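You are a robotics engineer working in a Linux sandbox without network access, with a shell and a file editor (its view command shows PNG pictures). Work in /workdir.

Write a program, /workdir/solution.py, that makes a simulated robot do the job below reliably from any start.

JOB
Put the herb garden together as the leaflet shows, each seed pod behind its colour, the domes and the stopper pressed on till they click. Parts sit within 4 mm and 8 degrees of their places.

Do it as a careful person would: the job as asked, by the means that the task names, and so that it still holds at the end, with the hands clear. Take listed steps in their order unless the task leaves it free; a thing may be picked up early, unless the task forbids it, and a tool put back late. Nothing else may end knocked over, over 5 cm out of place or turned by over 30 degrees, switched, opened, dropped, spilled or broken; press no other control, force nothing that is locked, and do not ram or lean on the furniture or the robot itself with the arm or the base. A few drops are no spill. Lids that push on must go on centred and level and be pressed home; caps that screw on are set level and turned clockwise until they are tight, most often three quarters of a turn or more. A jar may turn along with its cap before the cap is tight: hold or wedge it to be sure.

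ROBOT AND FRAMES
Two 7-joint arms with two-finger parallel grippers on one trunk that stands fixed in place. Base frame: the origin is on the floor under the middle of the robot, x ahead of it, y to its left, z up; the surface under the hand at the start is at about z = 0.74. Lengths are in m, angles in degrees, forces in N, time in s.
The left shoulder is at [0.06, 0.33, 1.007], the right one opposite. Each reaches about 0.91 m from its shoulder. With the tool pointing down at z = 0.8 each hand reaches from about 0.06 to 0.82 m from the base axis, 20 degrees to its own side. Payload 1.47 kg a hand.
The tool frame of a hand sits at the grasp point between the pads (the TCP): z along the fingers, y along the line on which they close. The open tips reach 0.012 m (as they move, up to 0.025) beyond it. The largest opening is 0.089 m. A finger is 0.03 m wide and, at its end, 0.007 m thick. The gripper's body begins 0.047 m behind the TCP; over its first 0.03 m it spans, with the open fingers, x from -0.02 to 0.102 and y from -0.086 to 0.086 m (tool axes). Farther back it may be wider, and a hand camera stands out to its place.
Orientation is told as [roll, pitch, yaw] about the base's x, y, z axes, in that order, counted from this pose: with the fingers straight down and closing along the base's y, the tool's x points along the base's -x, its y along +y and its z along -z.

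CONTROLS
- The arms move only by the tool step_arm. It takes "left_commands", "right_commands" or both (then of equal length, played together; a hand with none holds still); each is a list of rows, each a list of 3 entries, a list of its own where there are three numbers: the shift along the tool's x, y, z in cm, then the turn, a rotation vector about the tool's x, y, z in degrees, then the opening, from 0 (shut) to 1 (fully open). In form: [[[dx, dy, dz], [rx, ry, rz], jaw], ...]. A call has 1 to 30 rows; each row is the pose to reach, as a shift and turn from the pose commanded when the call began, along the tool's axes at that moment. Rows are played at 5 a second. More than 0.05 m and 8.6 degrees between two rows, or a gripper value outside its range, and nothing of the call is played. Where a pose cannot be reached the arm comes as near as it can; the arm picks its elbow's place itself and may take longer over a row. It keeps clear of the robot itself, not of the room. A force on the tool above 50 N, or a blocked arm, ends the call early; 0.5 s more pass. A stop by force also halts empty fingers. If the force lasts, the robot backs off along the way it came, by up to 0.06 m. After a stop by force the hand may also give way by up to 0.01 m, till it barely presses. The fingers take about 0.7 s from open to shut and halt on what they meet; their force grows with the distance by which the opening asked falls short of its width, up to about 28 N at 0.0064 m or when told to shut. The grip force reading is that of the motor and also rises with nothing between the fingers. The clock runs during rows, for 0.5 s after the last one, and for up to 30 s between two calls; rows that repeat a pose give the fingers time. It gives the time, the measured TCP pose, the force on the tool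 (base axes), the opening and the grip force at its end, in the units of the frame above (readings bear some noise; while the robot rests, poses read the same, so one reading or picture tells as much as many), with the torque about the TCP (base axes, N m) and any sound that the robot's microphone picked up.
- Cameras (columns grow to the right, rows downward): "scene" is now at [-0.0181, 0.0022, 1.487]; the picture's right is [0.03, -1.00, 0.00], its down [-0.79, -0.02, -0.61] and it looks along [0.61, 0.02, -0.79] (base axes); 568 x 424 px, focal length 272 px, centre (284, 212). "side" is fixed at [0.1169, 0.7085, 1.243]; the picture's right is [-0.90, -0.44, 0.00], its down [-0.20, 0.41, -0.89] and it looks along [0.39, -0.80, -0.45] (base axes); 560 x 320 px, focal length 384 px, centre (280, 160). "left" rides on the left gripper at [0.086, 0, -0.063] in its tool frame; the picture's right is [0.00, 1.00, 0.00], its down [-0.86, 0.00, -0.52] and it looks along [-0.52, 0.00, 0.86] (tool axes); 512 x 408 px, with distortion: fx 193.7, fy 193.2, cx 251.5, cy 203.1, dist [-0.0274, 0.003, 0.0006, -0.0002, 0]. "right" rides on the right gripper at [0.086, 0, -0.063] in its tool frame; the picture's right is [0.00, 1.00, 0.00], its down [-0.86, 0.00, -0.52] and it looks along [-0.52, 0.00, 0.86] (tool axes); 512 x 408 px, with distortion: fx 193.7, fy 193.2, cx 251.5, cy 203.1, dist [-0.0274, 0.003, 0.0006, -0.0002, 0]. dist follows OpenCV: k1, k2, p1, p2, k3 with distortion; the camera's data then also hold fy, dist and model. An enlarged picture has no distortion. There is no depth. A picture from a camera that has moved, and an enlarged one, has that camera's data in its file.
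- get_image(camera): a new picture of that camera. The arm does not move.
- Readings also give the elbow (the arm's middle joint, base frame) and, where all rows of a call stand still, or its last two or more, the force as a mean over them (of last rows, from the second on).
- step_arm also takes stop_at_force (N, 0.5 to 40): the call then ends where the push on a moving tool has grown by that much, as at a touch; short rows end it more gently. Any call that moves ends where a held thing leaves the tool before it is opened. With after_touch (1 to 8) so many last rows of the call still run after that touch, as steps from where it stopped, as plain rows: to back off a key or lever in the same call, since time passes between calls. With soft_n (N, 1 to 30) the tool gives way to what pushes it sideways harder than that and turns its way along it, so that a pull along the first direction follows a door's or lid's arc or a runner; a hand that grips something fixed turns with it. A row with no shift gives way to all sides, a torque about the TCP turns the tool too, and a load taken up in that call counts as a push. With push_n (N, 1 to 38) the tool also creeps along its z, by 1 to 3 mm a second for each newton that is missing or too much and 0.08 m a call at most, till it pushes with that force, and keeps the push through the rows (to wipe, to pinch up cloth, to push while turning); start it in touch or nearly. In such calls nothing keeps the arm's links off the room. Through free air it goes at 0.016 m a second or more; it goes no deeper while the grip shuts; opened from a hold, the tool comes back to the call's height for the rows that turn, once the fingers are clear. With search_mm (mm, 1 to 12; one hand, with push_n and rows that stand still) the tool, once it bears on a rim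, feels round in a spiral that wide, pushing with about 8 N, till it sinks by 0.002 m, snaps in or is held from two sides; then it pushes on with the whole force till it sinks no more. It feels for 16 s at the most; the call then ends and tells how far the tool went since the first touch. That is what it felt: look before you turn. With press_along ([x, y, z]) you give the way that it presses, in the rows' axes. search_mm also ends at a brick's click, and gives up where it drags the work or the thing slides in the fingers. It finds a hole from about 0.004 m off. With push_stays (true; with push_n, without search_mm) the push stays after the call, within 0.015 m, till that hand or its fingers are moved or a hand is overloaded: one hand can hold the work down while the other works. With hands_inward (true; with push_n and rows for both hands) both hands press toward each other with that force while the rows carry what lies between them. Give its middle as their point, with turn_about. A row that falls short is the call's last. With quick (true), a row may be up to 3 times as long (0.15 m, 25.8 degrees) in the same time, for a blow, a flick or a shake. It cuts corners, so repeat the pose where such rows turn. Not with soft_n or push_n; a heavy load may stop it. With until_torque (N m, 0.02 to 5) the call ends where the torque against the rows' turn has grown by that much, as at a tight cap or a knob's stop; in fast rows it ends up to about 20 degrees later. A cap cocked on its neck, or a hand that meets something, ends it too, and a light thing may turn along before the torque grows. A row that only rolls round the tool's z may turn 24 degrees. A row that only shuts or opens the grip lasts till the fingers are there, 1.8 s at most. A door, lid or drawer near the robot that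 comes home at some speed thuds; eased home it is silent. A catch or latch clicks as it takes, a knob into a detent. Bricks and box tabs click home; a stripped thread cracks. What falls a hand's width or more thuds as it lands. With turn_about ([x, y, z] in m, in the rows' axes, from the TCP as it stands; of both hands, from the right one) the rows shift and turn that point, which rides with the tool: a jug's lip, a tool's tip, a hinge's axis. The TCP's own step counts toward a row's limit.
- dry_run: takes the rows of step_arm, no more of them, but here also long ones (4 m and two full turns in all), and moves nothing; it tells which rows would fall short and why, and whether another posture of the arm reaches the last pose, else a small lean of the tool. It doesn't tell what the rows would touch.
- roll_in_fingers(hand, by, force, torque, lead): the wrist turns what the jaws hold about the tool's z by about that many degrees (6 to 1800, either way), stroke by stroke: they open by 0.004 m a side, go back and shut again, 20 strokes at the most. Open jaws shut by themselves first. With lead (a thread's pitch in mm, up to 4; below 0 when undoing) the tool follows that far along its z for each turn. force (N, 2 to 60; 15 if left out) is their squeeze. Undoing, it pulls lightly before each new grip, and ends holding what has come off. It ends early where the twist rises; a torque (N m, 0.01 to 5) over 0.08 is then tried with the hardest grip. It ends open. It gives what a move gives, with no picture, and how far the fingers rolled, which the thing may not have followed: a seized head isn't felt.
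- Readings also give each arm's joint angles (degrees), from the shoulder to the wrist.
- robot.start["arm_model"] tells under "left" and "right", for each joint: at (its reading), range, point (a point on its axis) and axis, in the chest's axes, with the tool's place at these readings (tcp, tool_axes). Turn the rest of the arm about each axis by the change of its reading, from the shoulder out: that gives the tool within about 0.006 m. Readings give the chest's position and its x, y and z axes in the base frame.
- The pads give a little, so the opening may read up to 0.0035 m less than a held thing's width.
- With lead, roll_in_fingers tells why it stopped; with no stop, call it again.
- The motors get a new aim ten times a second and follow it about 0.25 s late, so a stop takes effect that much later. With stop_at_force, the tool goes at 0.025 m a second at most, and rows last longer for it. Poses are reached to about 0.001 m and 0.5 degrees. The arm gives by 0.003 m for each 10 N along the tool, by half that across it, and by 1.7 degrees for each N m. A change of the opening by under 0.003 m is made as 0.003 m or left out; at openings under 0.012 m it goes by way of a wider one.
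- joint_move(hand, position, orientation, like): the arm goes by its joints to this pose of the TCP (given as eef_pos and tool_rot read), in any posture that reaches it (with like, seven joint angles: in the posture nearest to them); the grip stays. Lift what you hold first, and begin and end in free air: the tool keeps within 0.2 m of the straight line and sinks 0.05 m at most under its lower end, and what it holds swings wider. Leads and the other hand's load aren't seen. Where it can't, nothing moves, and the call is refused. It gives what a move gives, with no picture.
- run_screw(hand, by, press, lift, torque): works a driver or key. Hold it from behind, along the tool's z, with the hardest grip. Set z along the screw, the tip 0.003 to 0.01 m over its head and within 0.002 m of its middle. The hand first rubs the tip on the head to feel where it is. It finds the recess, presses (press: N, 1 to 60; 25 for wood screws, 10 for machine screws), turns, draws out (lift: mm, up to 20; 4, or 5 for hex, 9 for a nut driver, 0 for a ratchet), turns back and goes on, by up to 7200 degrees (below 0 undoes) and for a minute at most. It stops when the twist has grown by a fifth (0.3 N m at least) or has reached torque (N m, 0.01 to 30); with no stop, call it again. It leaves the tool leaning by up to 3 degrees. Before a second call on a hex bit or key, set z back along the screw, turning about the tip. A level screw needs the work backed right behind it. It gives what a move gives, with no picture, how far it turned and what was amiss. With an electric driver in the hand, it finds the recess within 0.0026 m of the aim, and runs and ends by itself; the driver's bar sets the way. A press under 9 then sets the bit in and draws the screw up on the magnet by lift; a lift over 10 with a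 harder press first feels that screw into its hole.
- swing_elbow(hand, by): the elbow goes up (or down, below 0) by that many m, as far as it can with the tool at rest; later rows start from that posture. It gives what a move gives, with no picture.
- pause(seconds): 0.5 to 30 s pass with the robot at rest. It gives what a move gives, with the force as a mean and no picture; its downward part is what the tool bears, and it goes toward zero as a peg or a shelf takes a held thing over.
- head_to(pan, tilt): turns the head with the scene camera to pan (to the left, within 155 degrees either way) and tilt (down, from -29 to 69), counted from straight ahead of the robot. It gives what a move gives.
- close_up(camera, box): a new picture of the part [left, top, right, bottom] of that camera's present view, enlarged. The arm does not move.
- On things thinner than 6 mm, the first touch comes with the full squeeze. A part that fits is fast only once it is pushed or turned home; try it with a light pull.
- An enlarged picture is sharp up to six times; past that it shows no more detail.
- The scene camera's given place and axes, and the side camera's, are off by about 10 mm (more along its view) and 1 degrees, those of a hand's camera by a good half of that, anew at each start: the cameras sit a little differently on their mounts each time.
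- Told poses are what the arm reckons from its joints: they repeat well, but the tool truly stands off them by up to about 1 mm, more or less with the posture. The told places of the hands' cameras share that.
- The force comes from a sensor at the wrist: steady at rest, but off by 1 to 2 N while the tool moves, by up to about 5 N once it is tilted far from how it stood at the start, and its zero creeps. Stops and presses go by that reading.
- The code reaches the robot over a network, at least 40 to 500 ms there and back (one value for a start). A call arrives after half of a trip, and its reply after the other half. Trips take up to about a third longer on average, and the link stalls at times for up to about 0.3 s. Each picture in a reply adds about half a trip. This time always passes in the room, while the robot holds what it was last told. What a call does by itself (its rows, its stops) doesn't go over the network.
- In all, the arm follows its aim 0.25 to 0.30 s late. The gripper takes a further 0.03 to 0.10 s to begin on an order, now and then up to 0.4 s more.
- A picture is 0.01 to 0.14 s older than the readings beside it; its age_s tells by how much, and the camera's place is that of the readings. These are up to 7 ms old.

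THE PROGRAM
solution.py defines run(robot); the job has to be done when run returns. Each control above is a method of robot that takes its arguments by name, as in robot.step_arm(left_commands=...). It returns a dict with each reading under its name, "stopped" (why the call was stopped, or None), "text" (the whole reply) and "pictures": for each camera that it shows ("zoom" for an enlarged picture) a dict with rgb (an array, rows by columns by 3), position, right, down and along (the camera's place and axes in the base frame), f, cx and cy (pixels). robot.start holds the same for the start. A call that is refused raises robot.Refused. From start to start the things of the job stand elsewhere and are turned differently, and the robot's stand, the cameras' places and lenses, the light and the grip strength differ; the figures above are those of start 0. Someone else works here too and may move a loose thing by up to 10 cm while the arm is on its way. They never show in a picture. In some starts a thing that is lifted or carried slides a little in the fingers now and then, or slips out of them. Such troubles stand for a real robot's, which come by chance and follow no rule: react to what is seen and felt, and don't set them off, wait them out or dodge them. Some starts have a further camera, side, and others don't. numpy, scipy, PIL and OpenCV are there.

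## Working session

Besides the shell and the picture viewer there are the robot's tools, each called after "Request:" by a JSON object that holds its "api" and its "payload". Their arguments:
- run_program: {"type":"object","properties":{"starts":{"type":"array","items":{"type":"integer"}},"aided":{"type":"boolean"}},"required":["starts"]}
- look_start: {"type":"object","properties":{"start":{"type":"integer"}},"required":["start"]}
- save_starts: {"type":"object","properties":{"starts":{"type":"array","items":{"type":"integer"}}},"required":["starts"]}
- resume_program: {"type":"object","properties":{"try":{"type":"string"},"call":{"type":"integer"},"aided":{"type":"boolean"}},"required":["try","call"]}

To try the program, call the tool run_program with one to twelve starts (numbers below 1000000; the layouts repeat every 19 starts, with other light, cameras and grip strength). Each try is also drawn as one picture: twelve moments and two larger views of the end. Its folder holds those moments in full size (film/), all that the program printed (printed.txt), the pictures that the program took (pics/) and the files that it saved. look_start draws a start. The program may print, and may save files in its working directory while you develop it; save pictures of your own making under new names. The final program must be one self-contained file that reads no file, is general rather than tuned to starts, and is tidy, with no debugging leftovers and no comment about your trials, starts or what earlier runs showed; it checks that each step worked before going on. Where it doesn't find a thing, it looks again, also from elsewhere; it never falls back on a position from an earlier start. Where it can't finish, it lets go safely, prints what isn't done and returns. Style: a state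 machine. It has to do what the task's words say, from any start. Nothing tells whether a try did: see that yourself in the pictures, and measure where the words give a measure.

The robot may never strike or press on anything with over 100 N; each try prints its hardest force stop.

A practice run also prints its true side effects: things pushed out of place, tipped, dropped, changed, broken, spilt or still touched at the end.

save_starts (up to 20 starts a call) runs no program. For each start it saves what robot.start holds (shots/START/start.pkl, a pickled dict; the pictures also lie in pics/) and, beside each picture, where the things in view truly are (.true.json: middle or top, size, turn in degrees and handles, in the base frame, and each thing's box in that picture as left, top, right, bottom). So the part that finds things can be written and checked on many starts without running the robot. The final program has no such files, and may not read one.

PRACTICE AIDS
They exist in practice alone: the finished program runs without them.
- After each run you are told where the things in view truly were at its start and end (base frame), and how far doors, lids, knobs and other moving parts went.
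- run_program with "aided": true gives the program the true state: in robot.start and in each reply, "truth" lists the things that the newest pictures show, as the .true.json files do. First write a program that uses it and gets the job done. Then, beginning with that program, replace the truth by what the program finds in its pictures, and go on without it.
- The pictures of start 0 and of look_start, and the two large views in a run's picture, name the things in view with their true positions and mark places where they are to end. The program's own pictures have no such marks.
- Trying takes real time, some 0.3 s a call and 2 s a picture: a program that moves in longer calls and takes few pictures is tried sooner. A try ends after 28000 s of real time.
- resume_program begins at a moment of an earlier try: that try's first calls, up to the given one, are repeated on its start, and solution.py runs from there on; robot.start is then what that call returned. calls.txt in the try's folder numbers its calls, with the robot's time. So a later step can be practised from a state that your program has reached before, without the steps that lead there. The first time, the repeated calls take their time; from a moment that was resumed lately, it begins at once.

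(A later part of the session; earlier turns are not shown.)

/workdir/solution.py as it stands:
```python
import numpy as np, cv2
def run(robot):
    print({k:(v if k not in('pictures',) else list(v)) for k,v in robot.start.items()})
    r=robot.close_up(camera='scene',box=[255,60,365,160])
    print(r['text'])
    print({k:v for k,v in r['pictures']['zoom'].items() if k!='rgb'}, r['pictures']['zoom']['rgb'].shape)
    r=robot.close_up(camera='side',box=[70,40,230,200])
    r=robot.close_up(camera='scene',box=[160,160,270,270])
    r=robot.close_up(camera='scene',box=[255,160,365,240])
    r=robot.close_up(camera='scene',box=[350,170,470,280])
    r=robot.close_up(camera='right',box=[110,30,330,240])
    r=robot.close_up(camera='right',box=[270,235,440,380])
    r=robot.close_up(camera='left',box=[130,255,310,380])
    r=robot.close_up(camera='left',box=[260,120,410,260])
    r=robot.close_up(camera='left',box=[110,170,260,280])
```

View /workdir/pics/ov0.png

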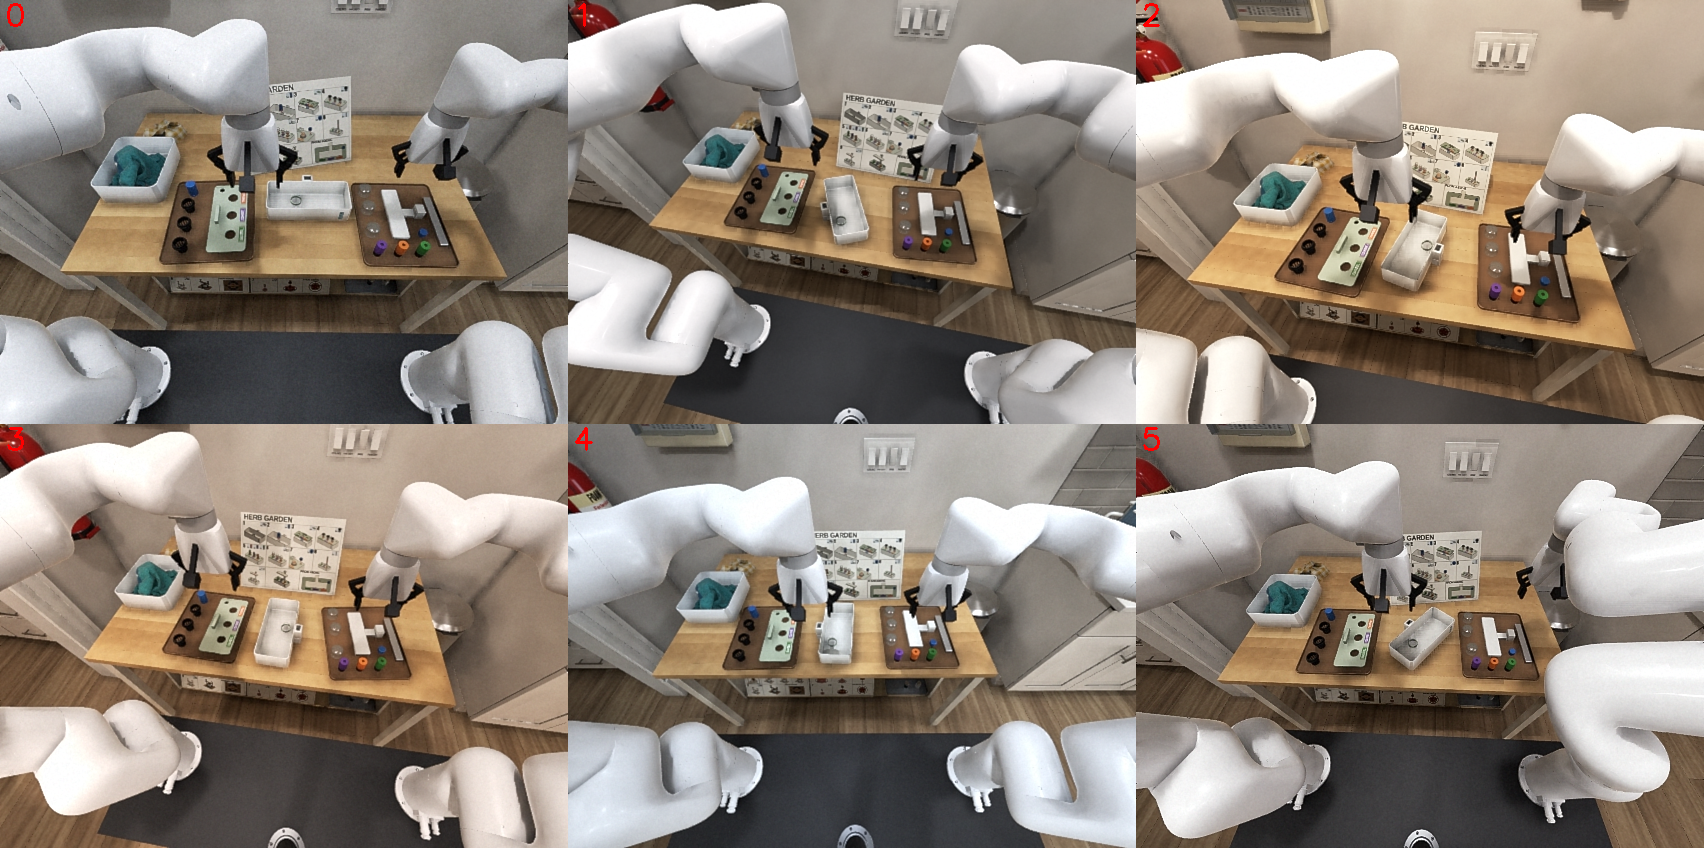

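View /workdir/pics/ov1.png

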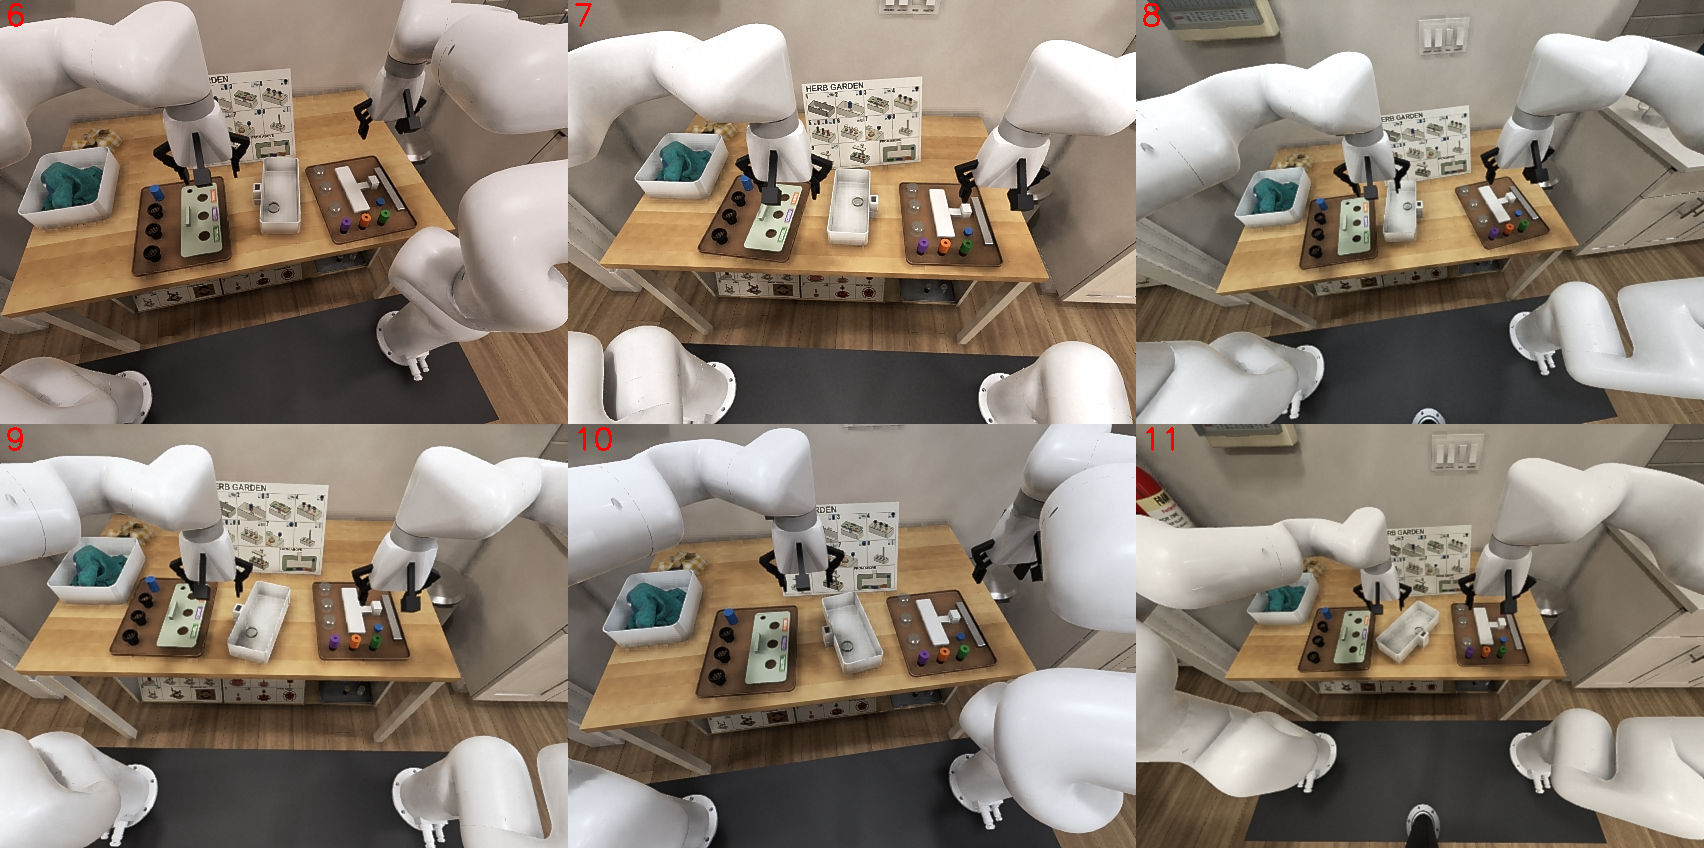

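View /workdir/pics/ov2.png

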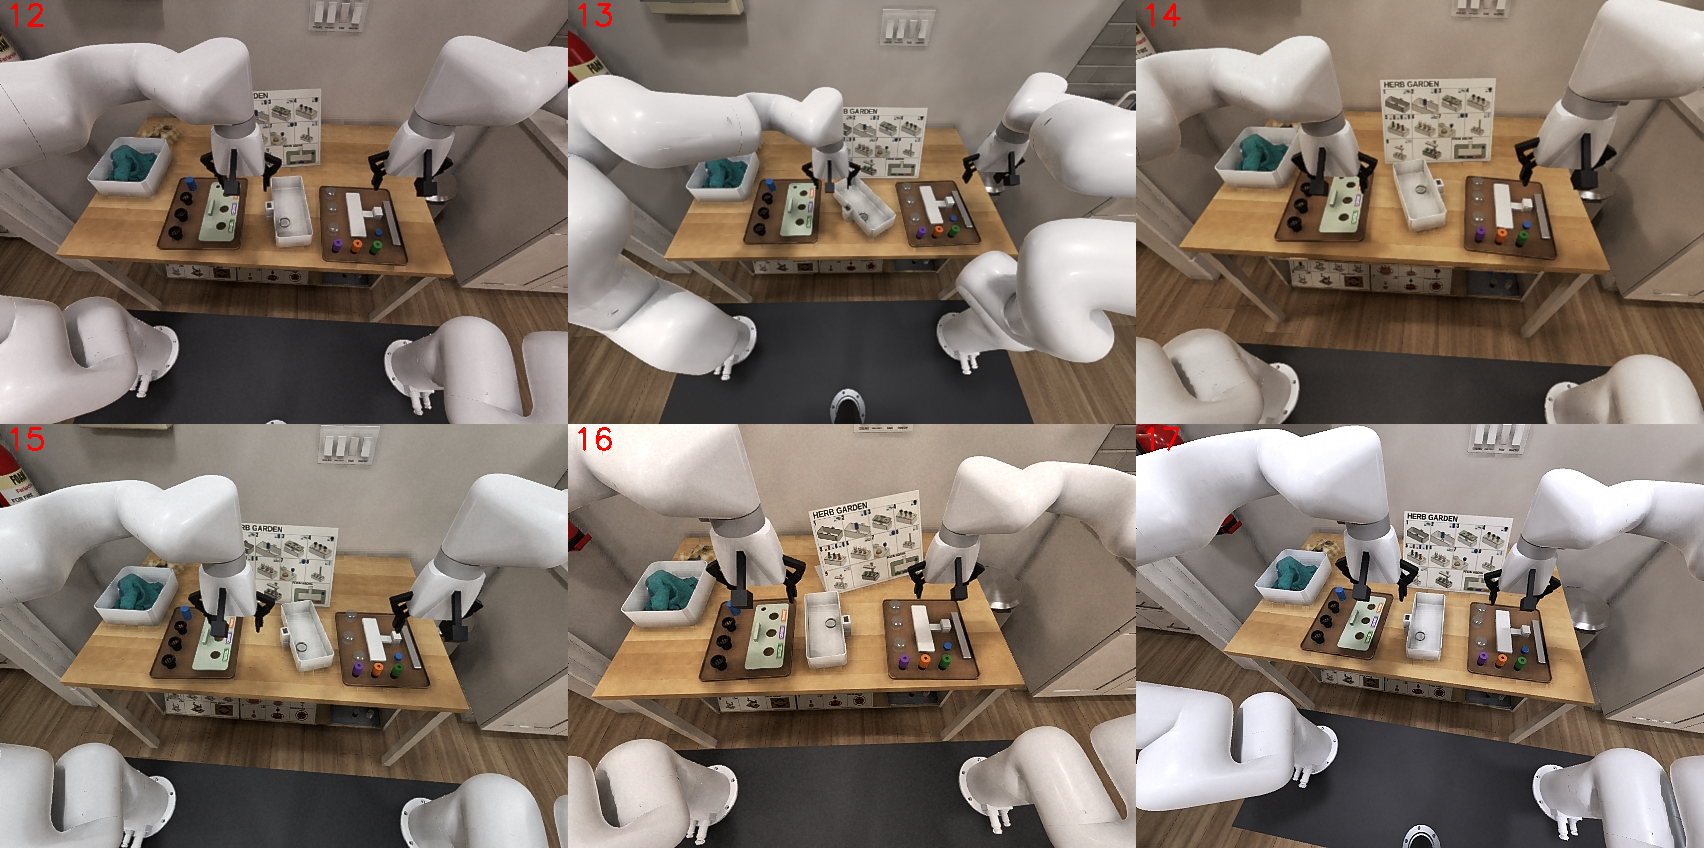

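```bash
cd /workdir; for n in "herb garden tank" "grow deck" "grow lamp" "lamp post" "filter cart" "filler" "basil" "chive"; do echo "== $n"; grep "$n" ov.txt | sed "s/.*$n[a-z ]*//" | awk '{printf "%d:%s%s%s y%s %s%s%s| ", NR-1,$1,$2,$3,$7,$4,$5,$6; if(NR%2==0)print ""}'; echo; done; grep dome ov.txt | awk '{printf "%s%s y%s | ", $3,$4,$9; if(NR%3==0)print ""}'; cat ov.txt | grep '^   ' | sed 's/\[.*//' | sort | uniq -c; python3 -c "
import pickle
for s in range(19):
    d=pickle.load(open(f'shots/{s}/start.pkl','rb'))
    p=d['pictures']
    print(s,d['left_joint angles'],d['right_joint angles'], p['scene']['f'], p['left']['f'],p['right']['f'],p['left']['cx'],p['left']['cy'],p['left']['dist'][:2],p['left']['rgb'].shape)
"
```

```text
== herb garden tank
0:[0.582,-0.07,0.775] y-90.0 [0.27,0.147,0.07]| 1:[0.504,0.152,0.775] y22.0 [0.27,0.147,0.07]| 
2:[0.529,0.104,0.775] y166.0 [0.27,0.147,0.07]| 3:[0.513,0.099,0.775] y178.0 [0.27,0.147,0.07]| 
4:[0.55,0.078,0.775] y-3.0 [0.27,0.147,0.07]| 5:[0.534,0.027,0.775] y-38.0 [0.27,0.147,0.07]| 
6:[0.546,-0.108,0.775] y-12.0 [0.27,0.147,0.07]| 7:[0.593,0.018,0.775] y178.0 [0.27,0.147,0.07]| 
8:[0.559,-0.004,0.775] y173.0 [0.27,0.147,0.07]| 9:[0.549,0.069,0.775] y-16.0 [0.27,0.147,0.07]| 
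10:[0.524,-0.078,0.775] y10.0 [0.27,0.147,0.07]| 11:[0.508,0.042,0.775] y142.0 [0.27,0.147,0.07]| 
12:[0.522,0.006,0.775] y9.0 [0.27,0.147,0.07]| 13:[0.523,-0.053,0.775] y35.0 [0.27,0.147,0.07]| 
14:[0.665,0.029,0.775] y-162.0 [0.27,0.147,0.07]| 15:[0.602,-0.02,0.775] y17.0 [0.27,0.147,0.07]| 
16:[0.531,0.058,0.775] y-174.0 [0.27,0.147,0.07]| 17:[0.528,0.089,0.775] y2.0 [0.27,0.147,0.07]| 
18:[0.52,0.058,0.775] y-1.0 [0.27,0.147,0.07]| 
== grow deck
0:[0.519,0.191,0.76] y3.0 [0.27,0.118,0.032]| 1:[0.541,0.39,0.76] y2.0 [0.27,0.118,0.032]| 
2:[0.512,0.334,0.76] y-4.0 [0.27,0.118,0.032]| 3:[0.536,0.331,0.76] y-2.0 [0.27,0.118,0.032]| 
4:[0.558,0.308,0.76] y1.0 [0.27,0.118,0.032]| 5:[0.526,0.291,0.76] y1.0 [0.27,0.118,0.032]| 
6:[0.521,0.143,0.76] y0.0 [0.27,0.118,0.032]| 7:[0.562,0.276,0.76] y-6.0 [0.27,0.118,0.032]| 
8:[0.536,0.204,0.76] y2.0 [0.27,0.118,0.032]| 9:[0.589,0.311,0.76] y0.0 [0.27,0.118,0.032]| 
10:[0.523,0.168,0.76] y-3.0 [0.27,0.118,0.032]| 11:[0.511,0.292,0.76] y2.0 [0.27,0.118,0.032]| 
12:[0.528,0.246,0.76] y3.0 [0.27,0.118,0.032]| 13:[0.537,0.197,0.76] y1.0 [0.27,0.118,0.032]| 
14:[0.63,0.292,0.76] y3.0 [0.27,0.118,0.032]| 15:[0.579,0.287,0.76] y4.0 [0.27,0.118,0.032]| 
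16:[0.529,0.264,0.76] y2.0 [0.27,0.118,0.032]| 17:[0.529,0.33,0.76] y-1.0 [0.27,0.118,0.032]| 
18:[0.535,0.291,0.76] y-1.0 [0.27,0.118,0.032]| 
== grow lamp
0:[0.54,-0.393,0.761] y179.0 [0.2,0.118,0.034]| 1:[0.562,-0.201,0.761] y-175.0 [0.2,0.118,0.034]| 
2:[0.561,-0.246,0.761] y180.0 [0.2,0.118,0.034]| 3:[0.567,-0.219,0.761] y-172.0 [0.2,0.118,0.034]| 
4:[0.586,-0.282,0.761] y-180.0 [0.2,0.118,0.034]| 5:[0.562,-0.296,0.761] y-180.0 [0.2,0.118,0.034]| 
6:[0.539,-0.399,0.761] y-178.0 [0.2,0.118,0.034]| 7:[0.593,-0.298,0.761] y-180.0 [0.2,0.118,0.034]| 
8:[0.562,-0.416,0.761] y-172.0 [0.2,0.118,0.034]| 9:[0.618,-0.28,0.761] y-179.0 [0.2,0.118,0.034]| 
10:[0.55,-0.404,0.761] y-179.0 [0.2,0.118,0.034]| 11:[0.558,-0.296,0.761] y-180.0 [0.2,0.118,0.034]| 
12:[0.536,-0.282,0.761] y180.0 [0.2,0.118,0.034]| 13:[0.552,-0.388,0.761] y-178.0 [0.2,0.118,0.034]| 
14:[0.643,-0.284,0.761] y176.0 [0.2,0.118,0.034]| 15:[0.622,-0.315,0.761] y-178.0 [0.2,0.118,0.034]| 
16:[0.537,-0.295,0.761] y178.0 [0.2,0.118,0.034]| 17:[0.562,-0.246,0.761] y180.0 [0.2,0.118,0.034]| 
18:[0.562,-0.246,0.761] y180.0 [0.2,0.118,0.034]| 
== lamp post
0:[0.509,-0.484,0.752] y-91.0 [0.024,0.016,0.19]| 1:[0.54,-0.294,0.752] y-85.0 [0.024,0.016,0.19]| 
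2:[0.531,-0.337,0.752] y-90.0 [0.024,0.016,0.19]| 3:[0.551,-0.313,0.752] y-82.0 [0.024,0.016,0.19]| 
4:[0.556,-0.374,0.752] y-90.0 [0.024,0.016,0.19]| 5:[0.532,-0.387,0.752] y-90.0 [0.024,0.016,0.19]| 
6:[0.511,-0.491,0.752] y-88.0 [0.024,0.016,0.19]| 7:[0.564,-0.389,0.752] y-90.0 [0.024,0.016,0.19]| 
8:[0.544,-0.51,0.752] y-82.0 [0.024,0.016,0.19]| 9:[0.59,-0.372,0.752] y-89.0 [0.024,0.016,0.19]| 
10:[0.522,-0.496,0.752] y-89.0 [0.024,0.016,0.19]| 11:[0.528,-0.387,0.752] y-90.0 [0.024,0.016,0.19]| 
12:[0.506,-0.373,0.752] y-90.0 [0.024,0.016,0.19]| 13:[0.526,-0.48,0.752] y-88.0 [0.024,0.016,0.19]| 
14:[0.607,-0.373,0.752] y-94.0 [0.024,0.016,0.19]| 15:[0.595,-0.407,0.752] y-88.0 [0.024,0.016,0.19]| 
16:[0.504,-0.386,0.752] y-92.0 [0.024,0.016,0.19]| 17:[0.532,-0.337,0.752] y-90.0 [0.024,0.016,0.19]| 
18:[0.532,-0.337,0.752] y-90.0 [0.024,0.016,0.19]| 
== filter cart
0:[0.623,0.33,0.77] y-87.0 [0.032,0.032,0.052]| 1:[0.649,0.527,0.77] y-88.0 [0.032,0.032,0.052]| 
2:[0.633,0.459,0.77] y-94.0 [0.032,0.032,0.052]| 3:[0.653,0.459,0.77] y-92.0 [0.032,0.032,0.052]| 
4:[0.667,0.444,0.77] y-89.0 [0.032,0.032,0.052]| 5:[0.636,0.426,0.77] y-89.0 [0.032,0.032,0.052]| 
6:[0.634,0.275,0.77] y-90.0 [0.032,0.032,0.052]| 7:[0.686,0.397,0.77] y-96.0 [0.032,0.032,0.052]| 
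8:[0.643,0.341,0.77] y-88.0 [0.032,0.032,0.052]| 9:[0.702,0.443,0.77] y-90.0 [0.032,0.032,0.052]| 
10:[0.642,0.296,0.77] y-93.0 [0.032,0.032,0.052]| 11:[0.619,0.428,0.77] y-88.0 [0.032,0.032,0.052]| 
12:[0.634,0.384,0.77] y-87.0 [0.032,0.032,0.052]| 13:[0.648,0.331,0.77] y-89.0 [0.032,0.032,0.052]| 
14:[0.735,0.431,0.77] y-87.0 [0.032,0.032,0.052]| 15:[0.682,0.427,0.77] y-86.0 [0.032,0.032,0.052]| 
16:[0.635,0.401,0.77] y-88.0 [0.032,0.032,0.052]| 17:[0.643,0.46,0.77] y-91.0 [0.032,0.032,0.052]| 
18:[0.649,0.422,0.77] y-91.0 [0.032,0.032,0.052]| 
== filler
0:[0.457,-0.429,0.755] y-91.0 [0.025,0.025,0.022]| 1:[0.483,-0.245,0.755] y-85.0 [0.025,0.025,0.022]| 
2:[0.479,-0.283,0.755] y-90.0 [0.025,0.025,0.022]| 3:[0.491,-0.268,0.755] y-82.0 [0.025,0.025,0.022]| 
4:[0.504,-0.32,0.755] y-90.0 [0.025,0.025,0.022]| 5:[0.48,-0.333,0.755] y-90.0 [0.025,0.025,0.022]| 
6:[0.458,-0.439,0.755] y-88.0 [0.025,0.025,0.022]| 7:[0.512,-0.335,0.755] y-90.0 [0.025,0.025,0.022]| 
8:[0.485,-0.464,0.755] y-82.0 [0.025,0.025,0.022]| 9:[0.537,-0.319,0.755] y-89.0 [0.025,0.025,0.022]| 
10:[0.469,-0.444,0.755] y-89.0 [0.025,0.025,0.022]| 11:[0.476,-0.334,0.755] y-90.0 [0.025,0.025,0.022]| 
12:[0.454,-0.319,0.755] y-90.0 [0.025,0.025,0.022]| 13:[0.472,-0.428,0.755] y-88.0 [0.025,0.025,0.022]| 
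14:[0.559,-0.315,0.755] y-94.0 [0.025,0.025,0.022]| 15:[0.541,-0.355,0.755] y-88.0 [0.025,0.025,0.022]| 
16:[0.454,-0.33,0.755] y-92.0 [0.025,0.025,0.022]| 17:[0.48,-0.283,0.755] y-90.0 [0.025,0.025,0.022]| 
18:[0.48,-0.283,0.755] y-90.0 [0.025,0.025,0.022]| 
== basil
0:[0.388,-0.4,0.772] y-91.0 [0.028,0.028,0.056]| 1:[0.411,-0.224,0.772] y-85.0 [0.028,0.028,0.056]| 
2:[0.409,-0.255,0.772] y-90.0 [0.028,0.028,0.056]| 3:[0.418,-0.25,0.772] y-82.0 [0.028,0.028,0.056]| 
4:[0.434,-0.293,0.772] y-90.0 [0.028,0.028,0.056]| 5:[0.41,-0.305,0.772] y-90.0 [0.028,0.028,0.056]| 
6:[0.387,-0.413,0.772] y-88.0 [0.028,0.028,0.056]| 7:[0.441,-0.308,0.772] y-90.0 [0.028,0.028,0.056]| 
8:[0.412,-0.446,0.772] y-82.0 [0.028,0.028,0.056]| 9:[0.467,-0.292,0.772] y-89.0 [0.028,0.028,0.056]| 
10:[0.398,-0.417,0.772] y-89.0 [0.028,0.028,0.056]| 11:[0.406,-0.306,0.772] y-90.0 [0.028,0.028,0.056]| 
12:[0.384,-0.291,0.772] y-90.0 [0.028,0.028,0.056]| 13:[0.401,-0.403,0.772] y-88.0 [0.028,0.028,0.056]| 
14:[0.491,-0.283,0.772] y-94.0 [0.028,0.028,0.056]| 15:[0.47,-0.329,0.772] y-88.0 [0.028,0.028,0.056]| 
16:[0.385,-0.299,0.772] y-92.0 [0.028,0.028,0.056]| 17:[0.41,-0.255,0.772] y-90.0 [0.028,0.028,0.056]| 
18:[0.41,-0.255,0.772] y-90.0 [0.028,0.028,0.056]| 
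== chive
0:[0.389,-0.275,0.772] y-91.0 [0.028,0.028,0.056]| 1:[0.4,-0.099,0.772] y-85.0 [0.028,0.028,0.056]| 
2:[0.41,-0.13,0.772] y-90.0 [0.028,0.028,0.056]| 3:[0.4,-0.126,0.772] y-82.0 [0.028,0.028,0.056]| 
4:[0.433,-0.168,0.772] y-90.0 [0.028,0.028,0.056]| 5:[0.41,-0.18,0.772] y-90.0 [0.028,0.028,0.056]| 
6:[0.383,-0.288,0.772] y-88.0 [0.028,0.028,0.056]| 7:[0.441,-0.183,0.772] y-90.0 [0.028,0.028,0.056]| 
8:[0.395,-0.322,0.772] y-82.0 [0.028,0.028,0.056]| 9:[0.464,-0.167,0.772] y-89.0 [0.028,0.028,0.056]| 
10:[0.395,-0.292,0.772] y-89.0 [0.028,0.028,0.056]| 11:[0.405,-0.181,0.772] y-90.0 [0.028,0.028,0.056]| 
12:[0.384,-0.166,0.772] y-90.0 [0.028,0.028,0.056]| 13:[0.396,-0.278,0.772] y-88.0 [0.028,0.028,0.056]| 
14:[0.499,-0.158,0.772] y-94.0 [0.028,0.028,0.056]| 15:[0.466,-0.204,0.772] y-88.0 [0.028,0.028,0.056]| 
16:[0.389,-0.174,0.772] y-92.0 [0.028,0.028,0.056]| 17:[0.41,-0.13,0.772] y-90.0 [0.028,0.028,0.056]| 
18:[0.41,-0.13,0.772] y-90.0 [0.028,0.028,0.056]| 
[0.466,-0.273, y-91.0 | [0.556,-0.274, y-91.0 | [0.633,-0.275, y-91.0 | 
[0.476,-0.089, y-85.0 | [0.566,-0.081, y-85.0 | [0.643,-0.074, y-85.0 | 
[0.499,-0.138, y-22.0 | [0.577,-0.127, y-90.0 | [0.654,-0.127, y-90.0 | 
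[0.461,-0.107, y-167.0 | [0.565,-0.099, y-82.0 | [0.641,-0.088, y-82.0 | 
[0.521,-0.153, y39.0 | [0.6,-0.163, y-90.0 | [0.677,-0.163, y-90.0 | 
[0.487,-0.177, y-90.0 | [0.58,-0.168, y-54.0 | [0.654,-0.177, y-90.0 | 
[0.46,-0.283, y-88.0 | [0.55,-0.28, y-88.0 | [0.627,-0.278, y-88.0 | 
[0.518,-0.179, y-90.0 | [0.608,-0.179, y-90.0 | [0.685,-0.178, y-90.0 | 
[0.471,-0.308, y-82.0 | [0.56,-0.296, y-82.0 | [0.643,-0.277, y104.0 | 
[0.558,-0.163, y-72.0 | [0.631,-0.161, y-89.0 | [0.708,-0.16, y-89.0 | 
[0.472,-0.287, y-89.0 | [0.562,-0.285, y-89.0 | [0.655,-0.301, y-3.0 | 
[0.463,-0.181, y-24.0 | [0.572,-0.177, y-90.0 | [0.649,-0.177, y-90.0 | 
[0.461,-0.163, y-90.0 | [0.551,-0.163, y-90.0 | [0.628,-0.164, y-90.0 | 
[0.473,-0.272, y-88.0 | [0.563,-0.268, y-88.0 | [0.64,-0.265, y-88.0 | 
[0.576,-0.16, y-94.0 | [0.666,-0.166, y-94.0 | [0.743,-0.172, y-94.0 | 
[0.528,-0.218, y78.0 | [0.614,-0.191, y-115.0 | [0.728,-0.21, y76.0 | 
[0.466,-0.174, y-92.0 | [0.556,-0.177, y-92.0 | [0.633,-0.18, y-92.0 | 
[0.487,-0.127, y-90.0 | [0.587,-0.114, y-148.0 | [0.654,-0.127, y-90.0 | 
[0.487,-0.127, y-90.0 | [0.582,-0.114, y-45.0 | [0.654,-0.127, y-90.0 | 
     19     basil seed pod 
     19     brown parts tray 
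     19     chive seed pod 
     19     filler stopper 
     19     filter cartridge 
     19     grow deck 
     19     grow lamp 
     19     herb garden tank 
     19     lamp post 
     57     net basket 
     57     sprouting dome 
     19     thyme seed pod 
0 [39.9, -11.8, -1.0, 113.5, -0.2, 78.4, -140.9] [75.6, -28.3, -64.1, 121.2, -26.0, 73.7, -157.6] 272.4 193.7 193.7 251.5 203.1 [-0.0274  0.003 ] (408, 512, 3)
1 [84.8, -39.7, -45.8, 115.9, -27.4, 93.7, -135.5] [41.7, -7.8, -12.3, 111.5, -1.7, 76.1, -150.0] 235.3 193.7 193.7 251.5 203.1 [-0.0274  0.003 ] (408, 512, 3)
2 [60.9, -25.1, -22.3, 116.8, -9.3, 86.7, -139.0] [81.8, -27.0, -50.7, 125.7, -21.5, 73.4, -139.2] 273.3 193.7 193.7 251.5 203.1 [-0.0274  0.003 ] (408, 512, 3)
3 [35.3, -25.8, -15.2, 118.4, -6.6, 86.7, -158.1] [82.7, -23.0, -49.7, 119.2, -17.8, 76.8, -140.3] 242.4 193.7 193.7 251.5 203.1 [-0.0274  0.003 ] (408, 512, 3)
4 [60.6, -20.0, -21.4, 116.9, -7.2, 81.8, -138.5] [79.3, -34.8, -47.4, 125.4, -25.3, 80.8, -137.9] 222.7 193.7 193.7 251.5 203.1 [-0.0274  0.003 ] (408, 512, 3)
5 [38.5, -15.5, -1.8, 112.1, -0.5, 83.3, -143.2] [-82.1, -30.1, 67.7, 112.2, 28.0, 81.3, 157.9] 223.1 193.7 193.7 251.5 203.1 [-0.0274  0.003 ] (408, 512, 3)
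6 [36.1, -9.7, 3.7, 109.9, 0.7, 79.7, -140.4] [-60.6, -19.2, 48.4, 116.1, 14.6, 77.3, 162.8] 279.6 193.7 193.7 251.5 203.1 [-0.0274  0.003 ] (408, 512, 3)
7 [61.4, -25.7, -23.1, 120.5, -9.8, 83.4, -138.5] [73.2, -43.2, -41.8, 126.6, -27.3, 88.6, -139.1] 293.8 193.7 193.7 251.5 203.1 [-0.0274  0.003 ] (408, 512, 3)
8 [34.3, -10.1, 4.8, 108.3, 0.9, 81.8, -141.0] [73.1, -46.0, -39.2, 122.3, -27.2, 95.8, -139.4] 220.8 193.7 193.7 251.5 203.1 [-0.0274  0.003 ] (408, 512, 3)
9 [40.2, -10.3, -12.7, 119.8, -2.4, 70.2, -151.6] [77.1, -38.0, -45.9, 127.3, -26.6, 82.2, -138.1] 285.3 193.7 193.7 251.5 203.1 [-0.0274  0.003 ] (408, 512, 3)
10 [24.2, 6.1, 14.6, 95.3, -1.6, 78.8, -141.0] [-61.1, -31.8, 36.8, 120.9, 18.4, 85.7, 150.0] 280.3 193.7 193.7 251.5 203.1 [-0.0274  0.003 ] (408, 512, 3)
11 [26.9, -5.7, 2.2, 118.4, 0.2, 67.2, -151.0] [63.5, -31.2, -24.9, 120.3, -12.6, 88.6, -137.8] 215.8 193.7 193.7 251.5 203.1 [-0.0274  0.003 ] (408, 512, 3)
12 [51.0, -17.5, -13.0, 118.8, -4.0, 78.3, -140.7] [74.0, -41.4, -41.7, 124.4, -26.2, 89.1, -139.4] 243.9 193.7 193.7 251.5 203.1 [-0.0274  0.003 ] (408, 512, 3)
13 [23.8, 4.0, 12.0, 110.8, -0.9, 65.3, -143.8] [-61.6, -22.1, 43.1, 124.7, 15.6, 72.4, 154.5] 221.2 193.7 193.7 251.5 203.1 [-0.0274  0.003 ] (408, 512, 3)
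14 [38.7, -19.2, -15.4, 122.8, -5.2, 75.8, -154.7] [78.8, -36.3, -42.8, 115.3, -23.8, 92.5, -139.0] 282.8 193.7 193.7 251.5 203.1 [-0.0274  0.003 ] (408, 512, 3)
15 [61.3, -23.8, -22.7, 120.6, -9.1, 81.6, -138.5] [73.9, -44.1, -40.6, 123.5, -27.0, 92.5, -139.1] 263.6 193.7 193.7 251.5 203.1 [-0.0274  0.003 ] (408, 512, 3)
16 [53.1, -25.5, -16.9, 118.1, -7.2, 86.5, -141.8] [92.9, -38.9, -62.0, 121.9, -34.3, 80.8, -136.3] 260.8 193.7 193.7 251.5 203.1 [-0.0274  0.003 ] (408, 512, 3)
17 [61.3, -29.3, -23.2, 120.3, -11.2, 87.0, -138.8] [83.1, -20.4, -50.1, 118.2, -15.9, 75.7, -141.1] 233.7 193.7 193.7 251.5 203.1 [-0.0274  0.003 ] (408, 512, 3)
18 [38.7, -16.4, -14.8, 126.9, -4.5, 69.1, -154.1] [83.3, -18.9, -50.7, 119.4, -15.2, 73.4, -141.4] 277.9 193.7 193.7 251.5 203.1 [-0.0274  0.003 ] (408, 512, 3)
```

```bash
mkdir -p /workdir/dev; cd /workdir; cat > dev/base0.py <<'E'
import numpy as np, cv2, pickle, time
from scipy.spatial.transform import Rotation as Rot
R0=np.diag([-1.,1.,-1.])
def rpy(r,p,y): return Rot.from_euler('xyz',[r,p,y],degrees=True).as_matrix()@R0
def down(y): return rpy(0,0,y)
class Arm:
    def __init__(s,robot,side):
        s.robot=robot; s.side=side; s.take(robot.start); s.jaw=1.0
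    def take(s,r):
        s.r=r; s.p=np.array(r[s.side+'_eef_pos']); s.R=rpy(*r[s.side+'_tool_rot']); s.q=r[s.side+'_joint angles']
    def go(s,p=None,R=None,jaw=None,v=0.04,w=8.0,hold=0,**kw):
        p=s.p if p is None else np.array(p,float); R=s.R if R is None else R
        if jaw is not None: s.jaw=jaw
        for it in range(4):
            d=s.R.T@(p-s.p); rv=Rot.from_matrix(s.R.T@R).as_rotvec(degrees=True)
            n=int(max(1,np.ceil(np.linalg.norm(d)/v),np.ceil(np.linalg.norm(rv)/w)))
            rows=[[list(map(float,d*100*k/n)),list(map(float,rv*k/n)),s.jaw] for k in range(1,min(n,30)+1)]
            rows+=[rows[-1]]*min(hold,30-len(rows))
            r=s.robot.step_arm(**{s.side+'_commands':rows},**kw); s.take(r)
            if n<=30 or r['stopped']: break
        return r
    def cam_at(s,target,dist,yaw,elev=90):
        # camera looks at target from dist, viewing direction heading yaw, elev below horizon
        R=rpy(0,elev-59,yaw)
        al=R@np.array([-0.515,0,0.857]); c=np.array(target)-dist*al
        return s.go(c-R@np.array([0.086,0,-0.063]),R)
def T(robot,name): return [t for t in robot.start['truth'] if t['name']==name]
E
cat dev/base0.py > solution.py; cat >> solution.py <<'E'
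def run(robot):
    L=Arm(robot,'left'); Rr=Arm(robot,'right')
    t=time.time()
    r=L.go([0.4,0.35,1.06],down(0)); print(r['text'], list(r['pictures']), time.time()-t)
    r=Rr.cam_at([0.84,-0.07,0.87],0.36,0,35); print(r['text'], list(r['pictures']), time.time()-t)
    robot.get_image(camera='right')
    for b in ([150,100,260,190],[250,100,360,190],[150,170,260,260],[250,170,360,260],[150,230,260,320],[250,230,360,320]):
        robot.close_up(camera='right',box=b)
    print(time.time()-t)
E
```

```text
(no output)
```

Request:
{"api": "run_program", "payload": {"starts": [0], "aided": true}}

```text
start 0: the program ran to its end; ended at 6 s after 9 calls; force stops 0; side effects: none; picture: runs/003_start0/film.png
truly, at the start (base frame, m): herb garden tank middle [0.582, -0.07, 0.775], turned -90.0 degrees; filter cartridge middle [0.623, 0.33, 0.77], turned -87.0 degrees; grow deck middle [0.519, 0.191, 0.76], turned 3.0 degrees; net basket middle [0.396, 0.317, 0.766], turned -87.0 degrees; basil seed pod middle [0.388, -0.4, 0.772], turned -91.0 degrees; net basket middle [0.472, 0.321, 0.766], turned -87.0 degrees; chive seed pod middle [0.389, -0.275, 0.772], turned -91.0 degrees; net basket middle [0.548, 0.326, 0.766], turned -87.0 degrees; thyme seed pod middle [0.388, -0.337, 0.772], turned -91.0 degrees; lamp post middle [0.509, -0.484, 0.752], turned -91.0 degrees; grow lamp middle [0.54, -0.393, 0.761], turned 179.0 degrees; sprouting dome middle [0.633, -0.275, 0.761], turned -91.0 degrees; sprouting dome middle [0.556, -0.274, 0.761], turned -91.0 degrees; sprouting dome middle [0.466, -0.273, 0.761], turned -91.0 degrees; filler stopper middle [0.457, -0.429, 0.755], turned -91.0 degrees; brown parts tray middle [0.51,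 -0.372, 0.747], turned -91.0 degrees
truly, at the end (base frame, m): herb garden tank middle [0.582, -0.07, 0.775], turned -90.0 degrees; filter cartridge middle [0.623, 0.33, 0.77], turned -87.0 degrees; grow deck middle [0.519, 0.191, 0.76], turned 3.0 degrees; net basket middle [0.396, 0.317, 0.766], turned -87.0 degrees; basil seed pod middle [0.388, -0.4, 0.772], turned -91.0 degrees; net basket middle [0.472, 0.321, 0.766], turned -87.0 degrees; chive seed pod middle [0.389, -0.275, 0.772], turned -91.0 degrees; net basket middle [0.548, 0.326, 0.766], turned -87.0 degrees; thyme seed pod middle [0.388, -0.337, 0.772], turned -91.0 degrees; lamp post middle [0.509, -0.484, 0.752], turned -91.0 degrees; grow lamp middle [0.54, -0.393, 0.761], turned 179.0 degrees; sprouting dome middle [0.633, -0.275, 0.761], turned -91.0 degrees; sprouting dome middle [0.556, -0.274, 0.761], turned -91.0 degrees; sprouting dome middle [0.466, -0.273, 0.761], turned -91.0 degrees; filler stopper middle [0.457, -0.429, 0.755], turned -91.0 degrees; herb garden leaflet middle [0.853, -0.029, 0.873], turned -77.0 degrees
time_s: 2.2
left_eef_pos: [0.4002, 0.3498, 1.0601]
left_tool_rot: [-0.2, 0.1, 0.1]
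left_force: [-0.1, -0.1, 0.3]
left_moment: [0.02, -0.04, 0.0]
left_grip_width: 0.0889
left_grip_force: 0.1
left_joint angles: [27.1, -29.9, -23.5, 126.9, -11.4, 81.2, -171.7]
left_elbow: [-0.0231, 0.396, 1.2851]
right_eef_pos: [0.4815, -0.3257, 1.0003]
right_tool_rot: [0.3, 0.1, -0.1]
right_force: [0.0, -0.1, 0.2]
right_moment: [0.02, 0.01, 0.01]
right_grip_width: 0.0889
right_grip_force: 0.1
right_joint angles: [75.6, -28.3, -64.0, 121.2, -26.0, 73.8, -157.6]
right_elbow: [0.076, -0.457, 1.2762]
left joints allow a turn about the tool's z of: [70.0, -360.0]
chest position: [0.0, 0.0001, 1.0072]
chest axes: [[1.0, 0.0001, 0.0], [-0.0001, 1.0, 0.0001], [0.0, -0.0001, 1.0]]
head pan, tilt: [1.5, 52.4] [] 1.439007043838501
time_s: 4.6
left_eef_pos: [0.4001, 0.3495, 1.0596]
left_tool_rot: [0.0, 0.1, 0.1]
left_force: [0.2, 0.0, -0.1]
left_moment: [0.0, 0.04, 0.0]
left_grip_width: 0.0889
left_grip_force: 0.0
left_joint angles: [27.1, -29.9, -23.4, 127.0, -11.6, 81.1, -171.5]
left_elbow: [-0.0231, 0.396, 1.2851]
right_eef_pos: [0.65, -0.0703, 1.0534]
right_tool_rot: [0.2, -23.8, -0.2]
right_force: [0.1, -0.7, -0.1]
right_moment: [0.09, -0.01, 0.05]
right_grip_width: 0.0889
right_grip_force: 0.1
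right_joint angles: [159.3, -28.5, -117.9, 87.4, -43.4, 62.7, -130.7]
right_elbow: [0.227, -0.343, 1.2529]
right joints allow a turn about the tool's z of: [310.0, -50.0]
chest position: [0.0, 0.0001, 1.0072]
chest axes: [[1.0, 0.0001, 0.0], [-0.0001, 1.0, 0.0001], [0.0, -0.0001, 1.0]]
head pan, tilt: [1.5, 52.4] [] 2.9129109382629395
5.930485725402832
```

```bash
cd /workdir; cat > dev/mont.py <<'E'
import sys,cv2,numpy as np
# usage: mont.py out cols scale files...
out,cols,sc=sys.argv[1],int(sys.argv[2]),float(sys.argv[3])
ims=[]
for f in sys.argv[4:]:
    im=cv2.imread(f); im=cv2.resize(im,None,fx=sc,fy=sc,interpolation=cv2.INTER_AREA if sc<1 else cv2.INTER_CUBIC)
    cv2.putText(im,f.split('/')[-1][:-4],(3,14),0,0.5,(0,0,255),1); ims.append(im)
h=max(i.shape[0] for i in ims); w=max(i.shape[1] for i in ims)
rows=(len(ims)+cols-1)//cols
M=np.zeros((rows*h,cols*w,3),np.uint8)
for k,i in enumerate(ims): M[k//cols*h:k//cols*h+i.shape[0],k%cols*w:k%cols*w+i.shape[1]]=i
cv2.imwrite(out,M)
E
python3 dev/mont.py pics/m.png 3 1 runs/003_start0/pics/00[3-9]*.png; ls runs/003_start0/pics/
```

```text
000_left.json
000_left.png
000_right.json
000_right.png
000_scene.json
000_scene.png
000_side.json
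000_side.png
003_right.json
003_right.png
004_zoom.json
004_zoom.png
005_zoom.json
005_zoom.png
007_zoom.json
007_zoom.png
008_zoom.json
008_zoom.png
009_zoom.json
009_zoom.png
010_zoom.json
010_zoom.png
```

View /workdir/pics/m.png

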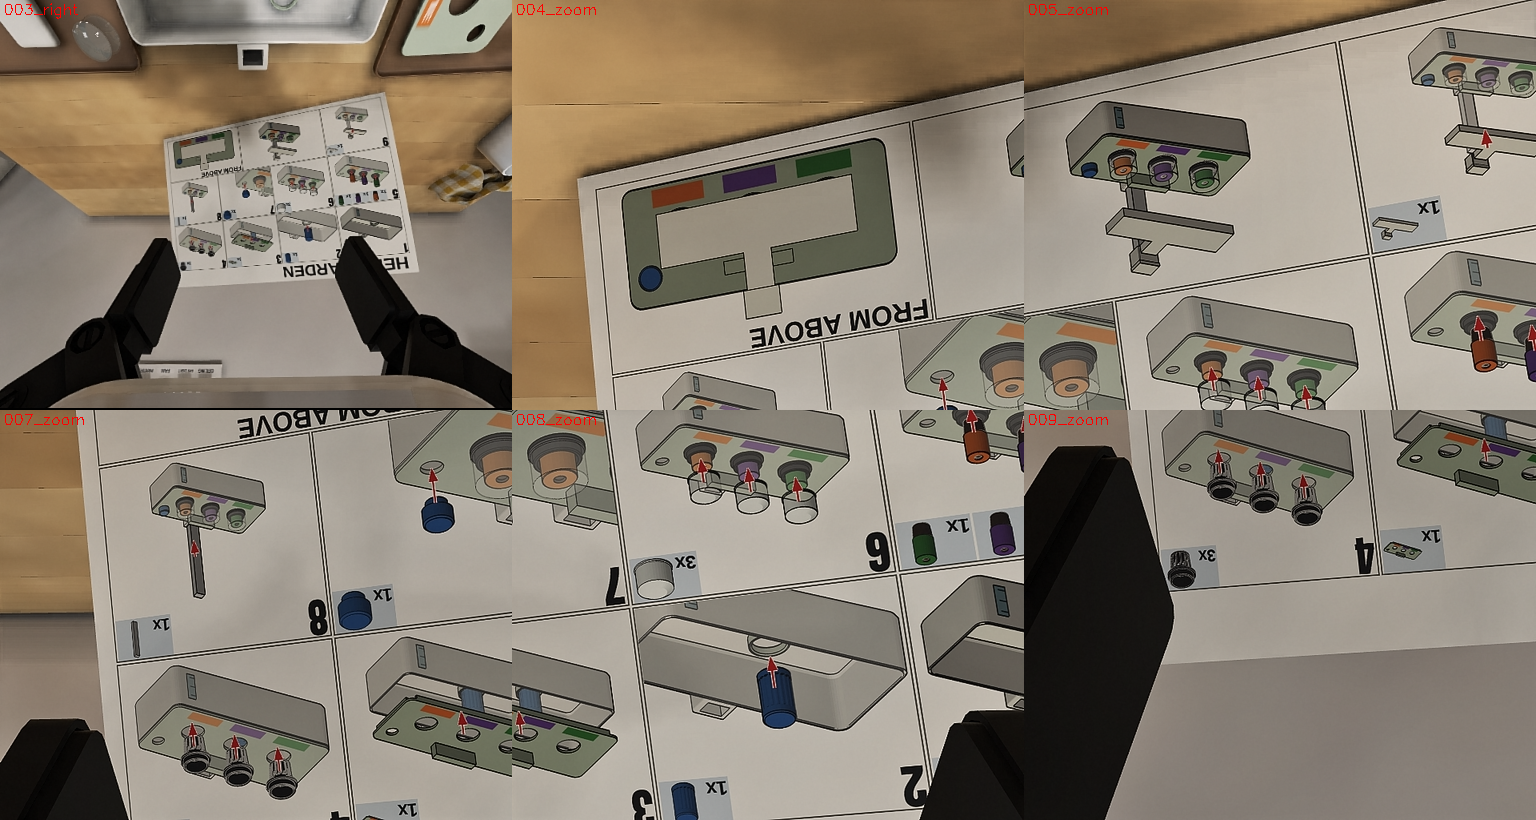

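```bash
cd /workdir; cat >> dev/base0.py <<'E'
def snap(robot,arm,target,half,name,store,full=False):
    # zoomed picture about target (half-size in m)
    c=arm.p+arm.R@np.array([0.086,0,-0.063])
    A=arm.R@np.array([[0,1,0],[-0.857,0,-0.515],[-0.515,0,0.857]]).T
    v=A.T@(np.array(target)-c); u=251.5+193.7*v[0]/v[2]; w=203.1+193.2*v[1]/v[2]
    h=max(34,193.7*half/v[2])
    b=[int(max(0,u-h*1.25)),int(max(0,w-h)),int(min(512,u+h*1.25)),int(min(408,w+h))]
    r=robot.close_up(camera=arm.side,box=b)
    pic=r['pictures']['zoom']; store[name]=dict(pic,p=arm.p,R=arm.R,box=b,side=arm.side)
    cv2.imwrite(name+'.png',pic['rgb'][...,::-1])
E
cat dev/base0.py > solution.py; cat >> solution.py <<'E'
def run(robot):
    L=Arm(robot,'left'); Rr=Arm(robot,'right'); S={}
    c=lambda n,i=0:np.array(T(robot,n)[i]['centre'])
    Rr.go([0.45,-0.4,1.05],down(0))
    L.cam_at([0.84,-0.03,0.87],0.36,-10,40)
    for i,(y,z) in enumerate([(0.1,0.93),(0,0.93),(-0.1,0.93),(0.1,0.87),(0,0.87),(-0.1,0.87),(0.1,0.8),(0,0.8),(-0.1,0.8)]):
        snap(robot,L,[0.853+(z-0.873)*0.5-0.22*y,-0.029+y,z],0.06,f'leaf{i}',S)
    tk=c('herb garden tank')
    for i,(yaw,el,d) in enumerate([(0,90,0.28),(0,59,0.3),(-60,59,0.3),(-120,59,0.32)]):
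        L.cam_at(tk,d,yaw,el); L.go(hold=1)
        snap(robot,L,tk,0.13,f'tank{i}',S)
        snap(robot,L,tk+[0.06,0,0.02],0.04,f'sock{i}',S)
        snap(robot,L,tk+[0.0,0.04,-0.03],0.04,f'ring{i}',S)
    dk=c('grow deck')
    for i,(yaw,el,d) in enumerate([(0,90,0.28),(0,59,0.3),(-90,45,0.3)]):
        L.cam_at(dk,d,yaw,el); L.go(hold=1)
        snap(robot,L,dk,0.15,f'deck{i}',S)
        snap(robot,L,dk+[0.1,0.02,0],0.05,f'deckA{i}',S)
        snap(robot,L,dk+[0,0.02,0],0.05,f'deckB{i}',S)
    bk=c('net basket',1); fl=c('filter cartridge')
    for i,(yaw,el,d) in enumerate([(0,90,0.25),(-90,35,0.25)]):
        L.cam_at(bk,d,yaw,el); L.go(hold=1)
        snap(robot,L,bk,0.03,f'bask{i}',S)
        L.cam_at(fl,d,yaw,el); L.go(hold=1)
        snap(robot,L,fl,0.03,f'filt{i}',S)
    L.go([0.4,0.35,1.06],down(0))
    for n,nm,h in [('thyme seed pod','pod',0.04),('sprouting dome','dome',0.04),('filler stopper','stop',0.03),('grow lamp','lamp',0.11),('lamp post','post',0.11)]:
        p=c(n,1 if nm=='dome' else 0)
        for i,(yaw,el,d) in enumerate([(0,90,0.25),(0,35,0.25),(80,35,0.25)]):
            r=Rr.cam_at(p,d,yaw,el); Rr.go(hold=1); print(n,i,r['stopped'],Rr.p,Rr.q)
            snap(robot,Rr,p,h,f'{nm}{i}',S)
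            if nm=='lamp': snap(robot,Rr,p+[0,-0.04,0],0.04,f'{nm}s{i}',S)
    pickle.dump(S,open('S.pkl','wb'))
E
```

```text
(no output)
```

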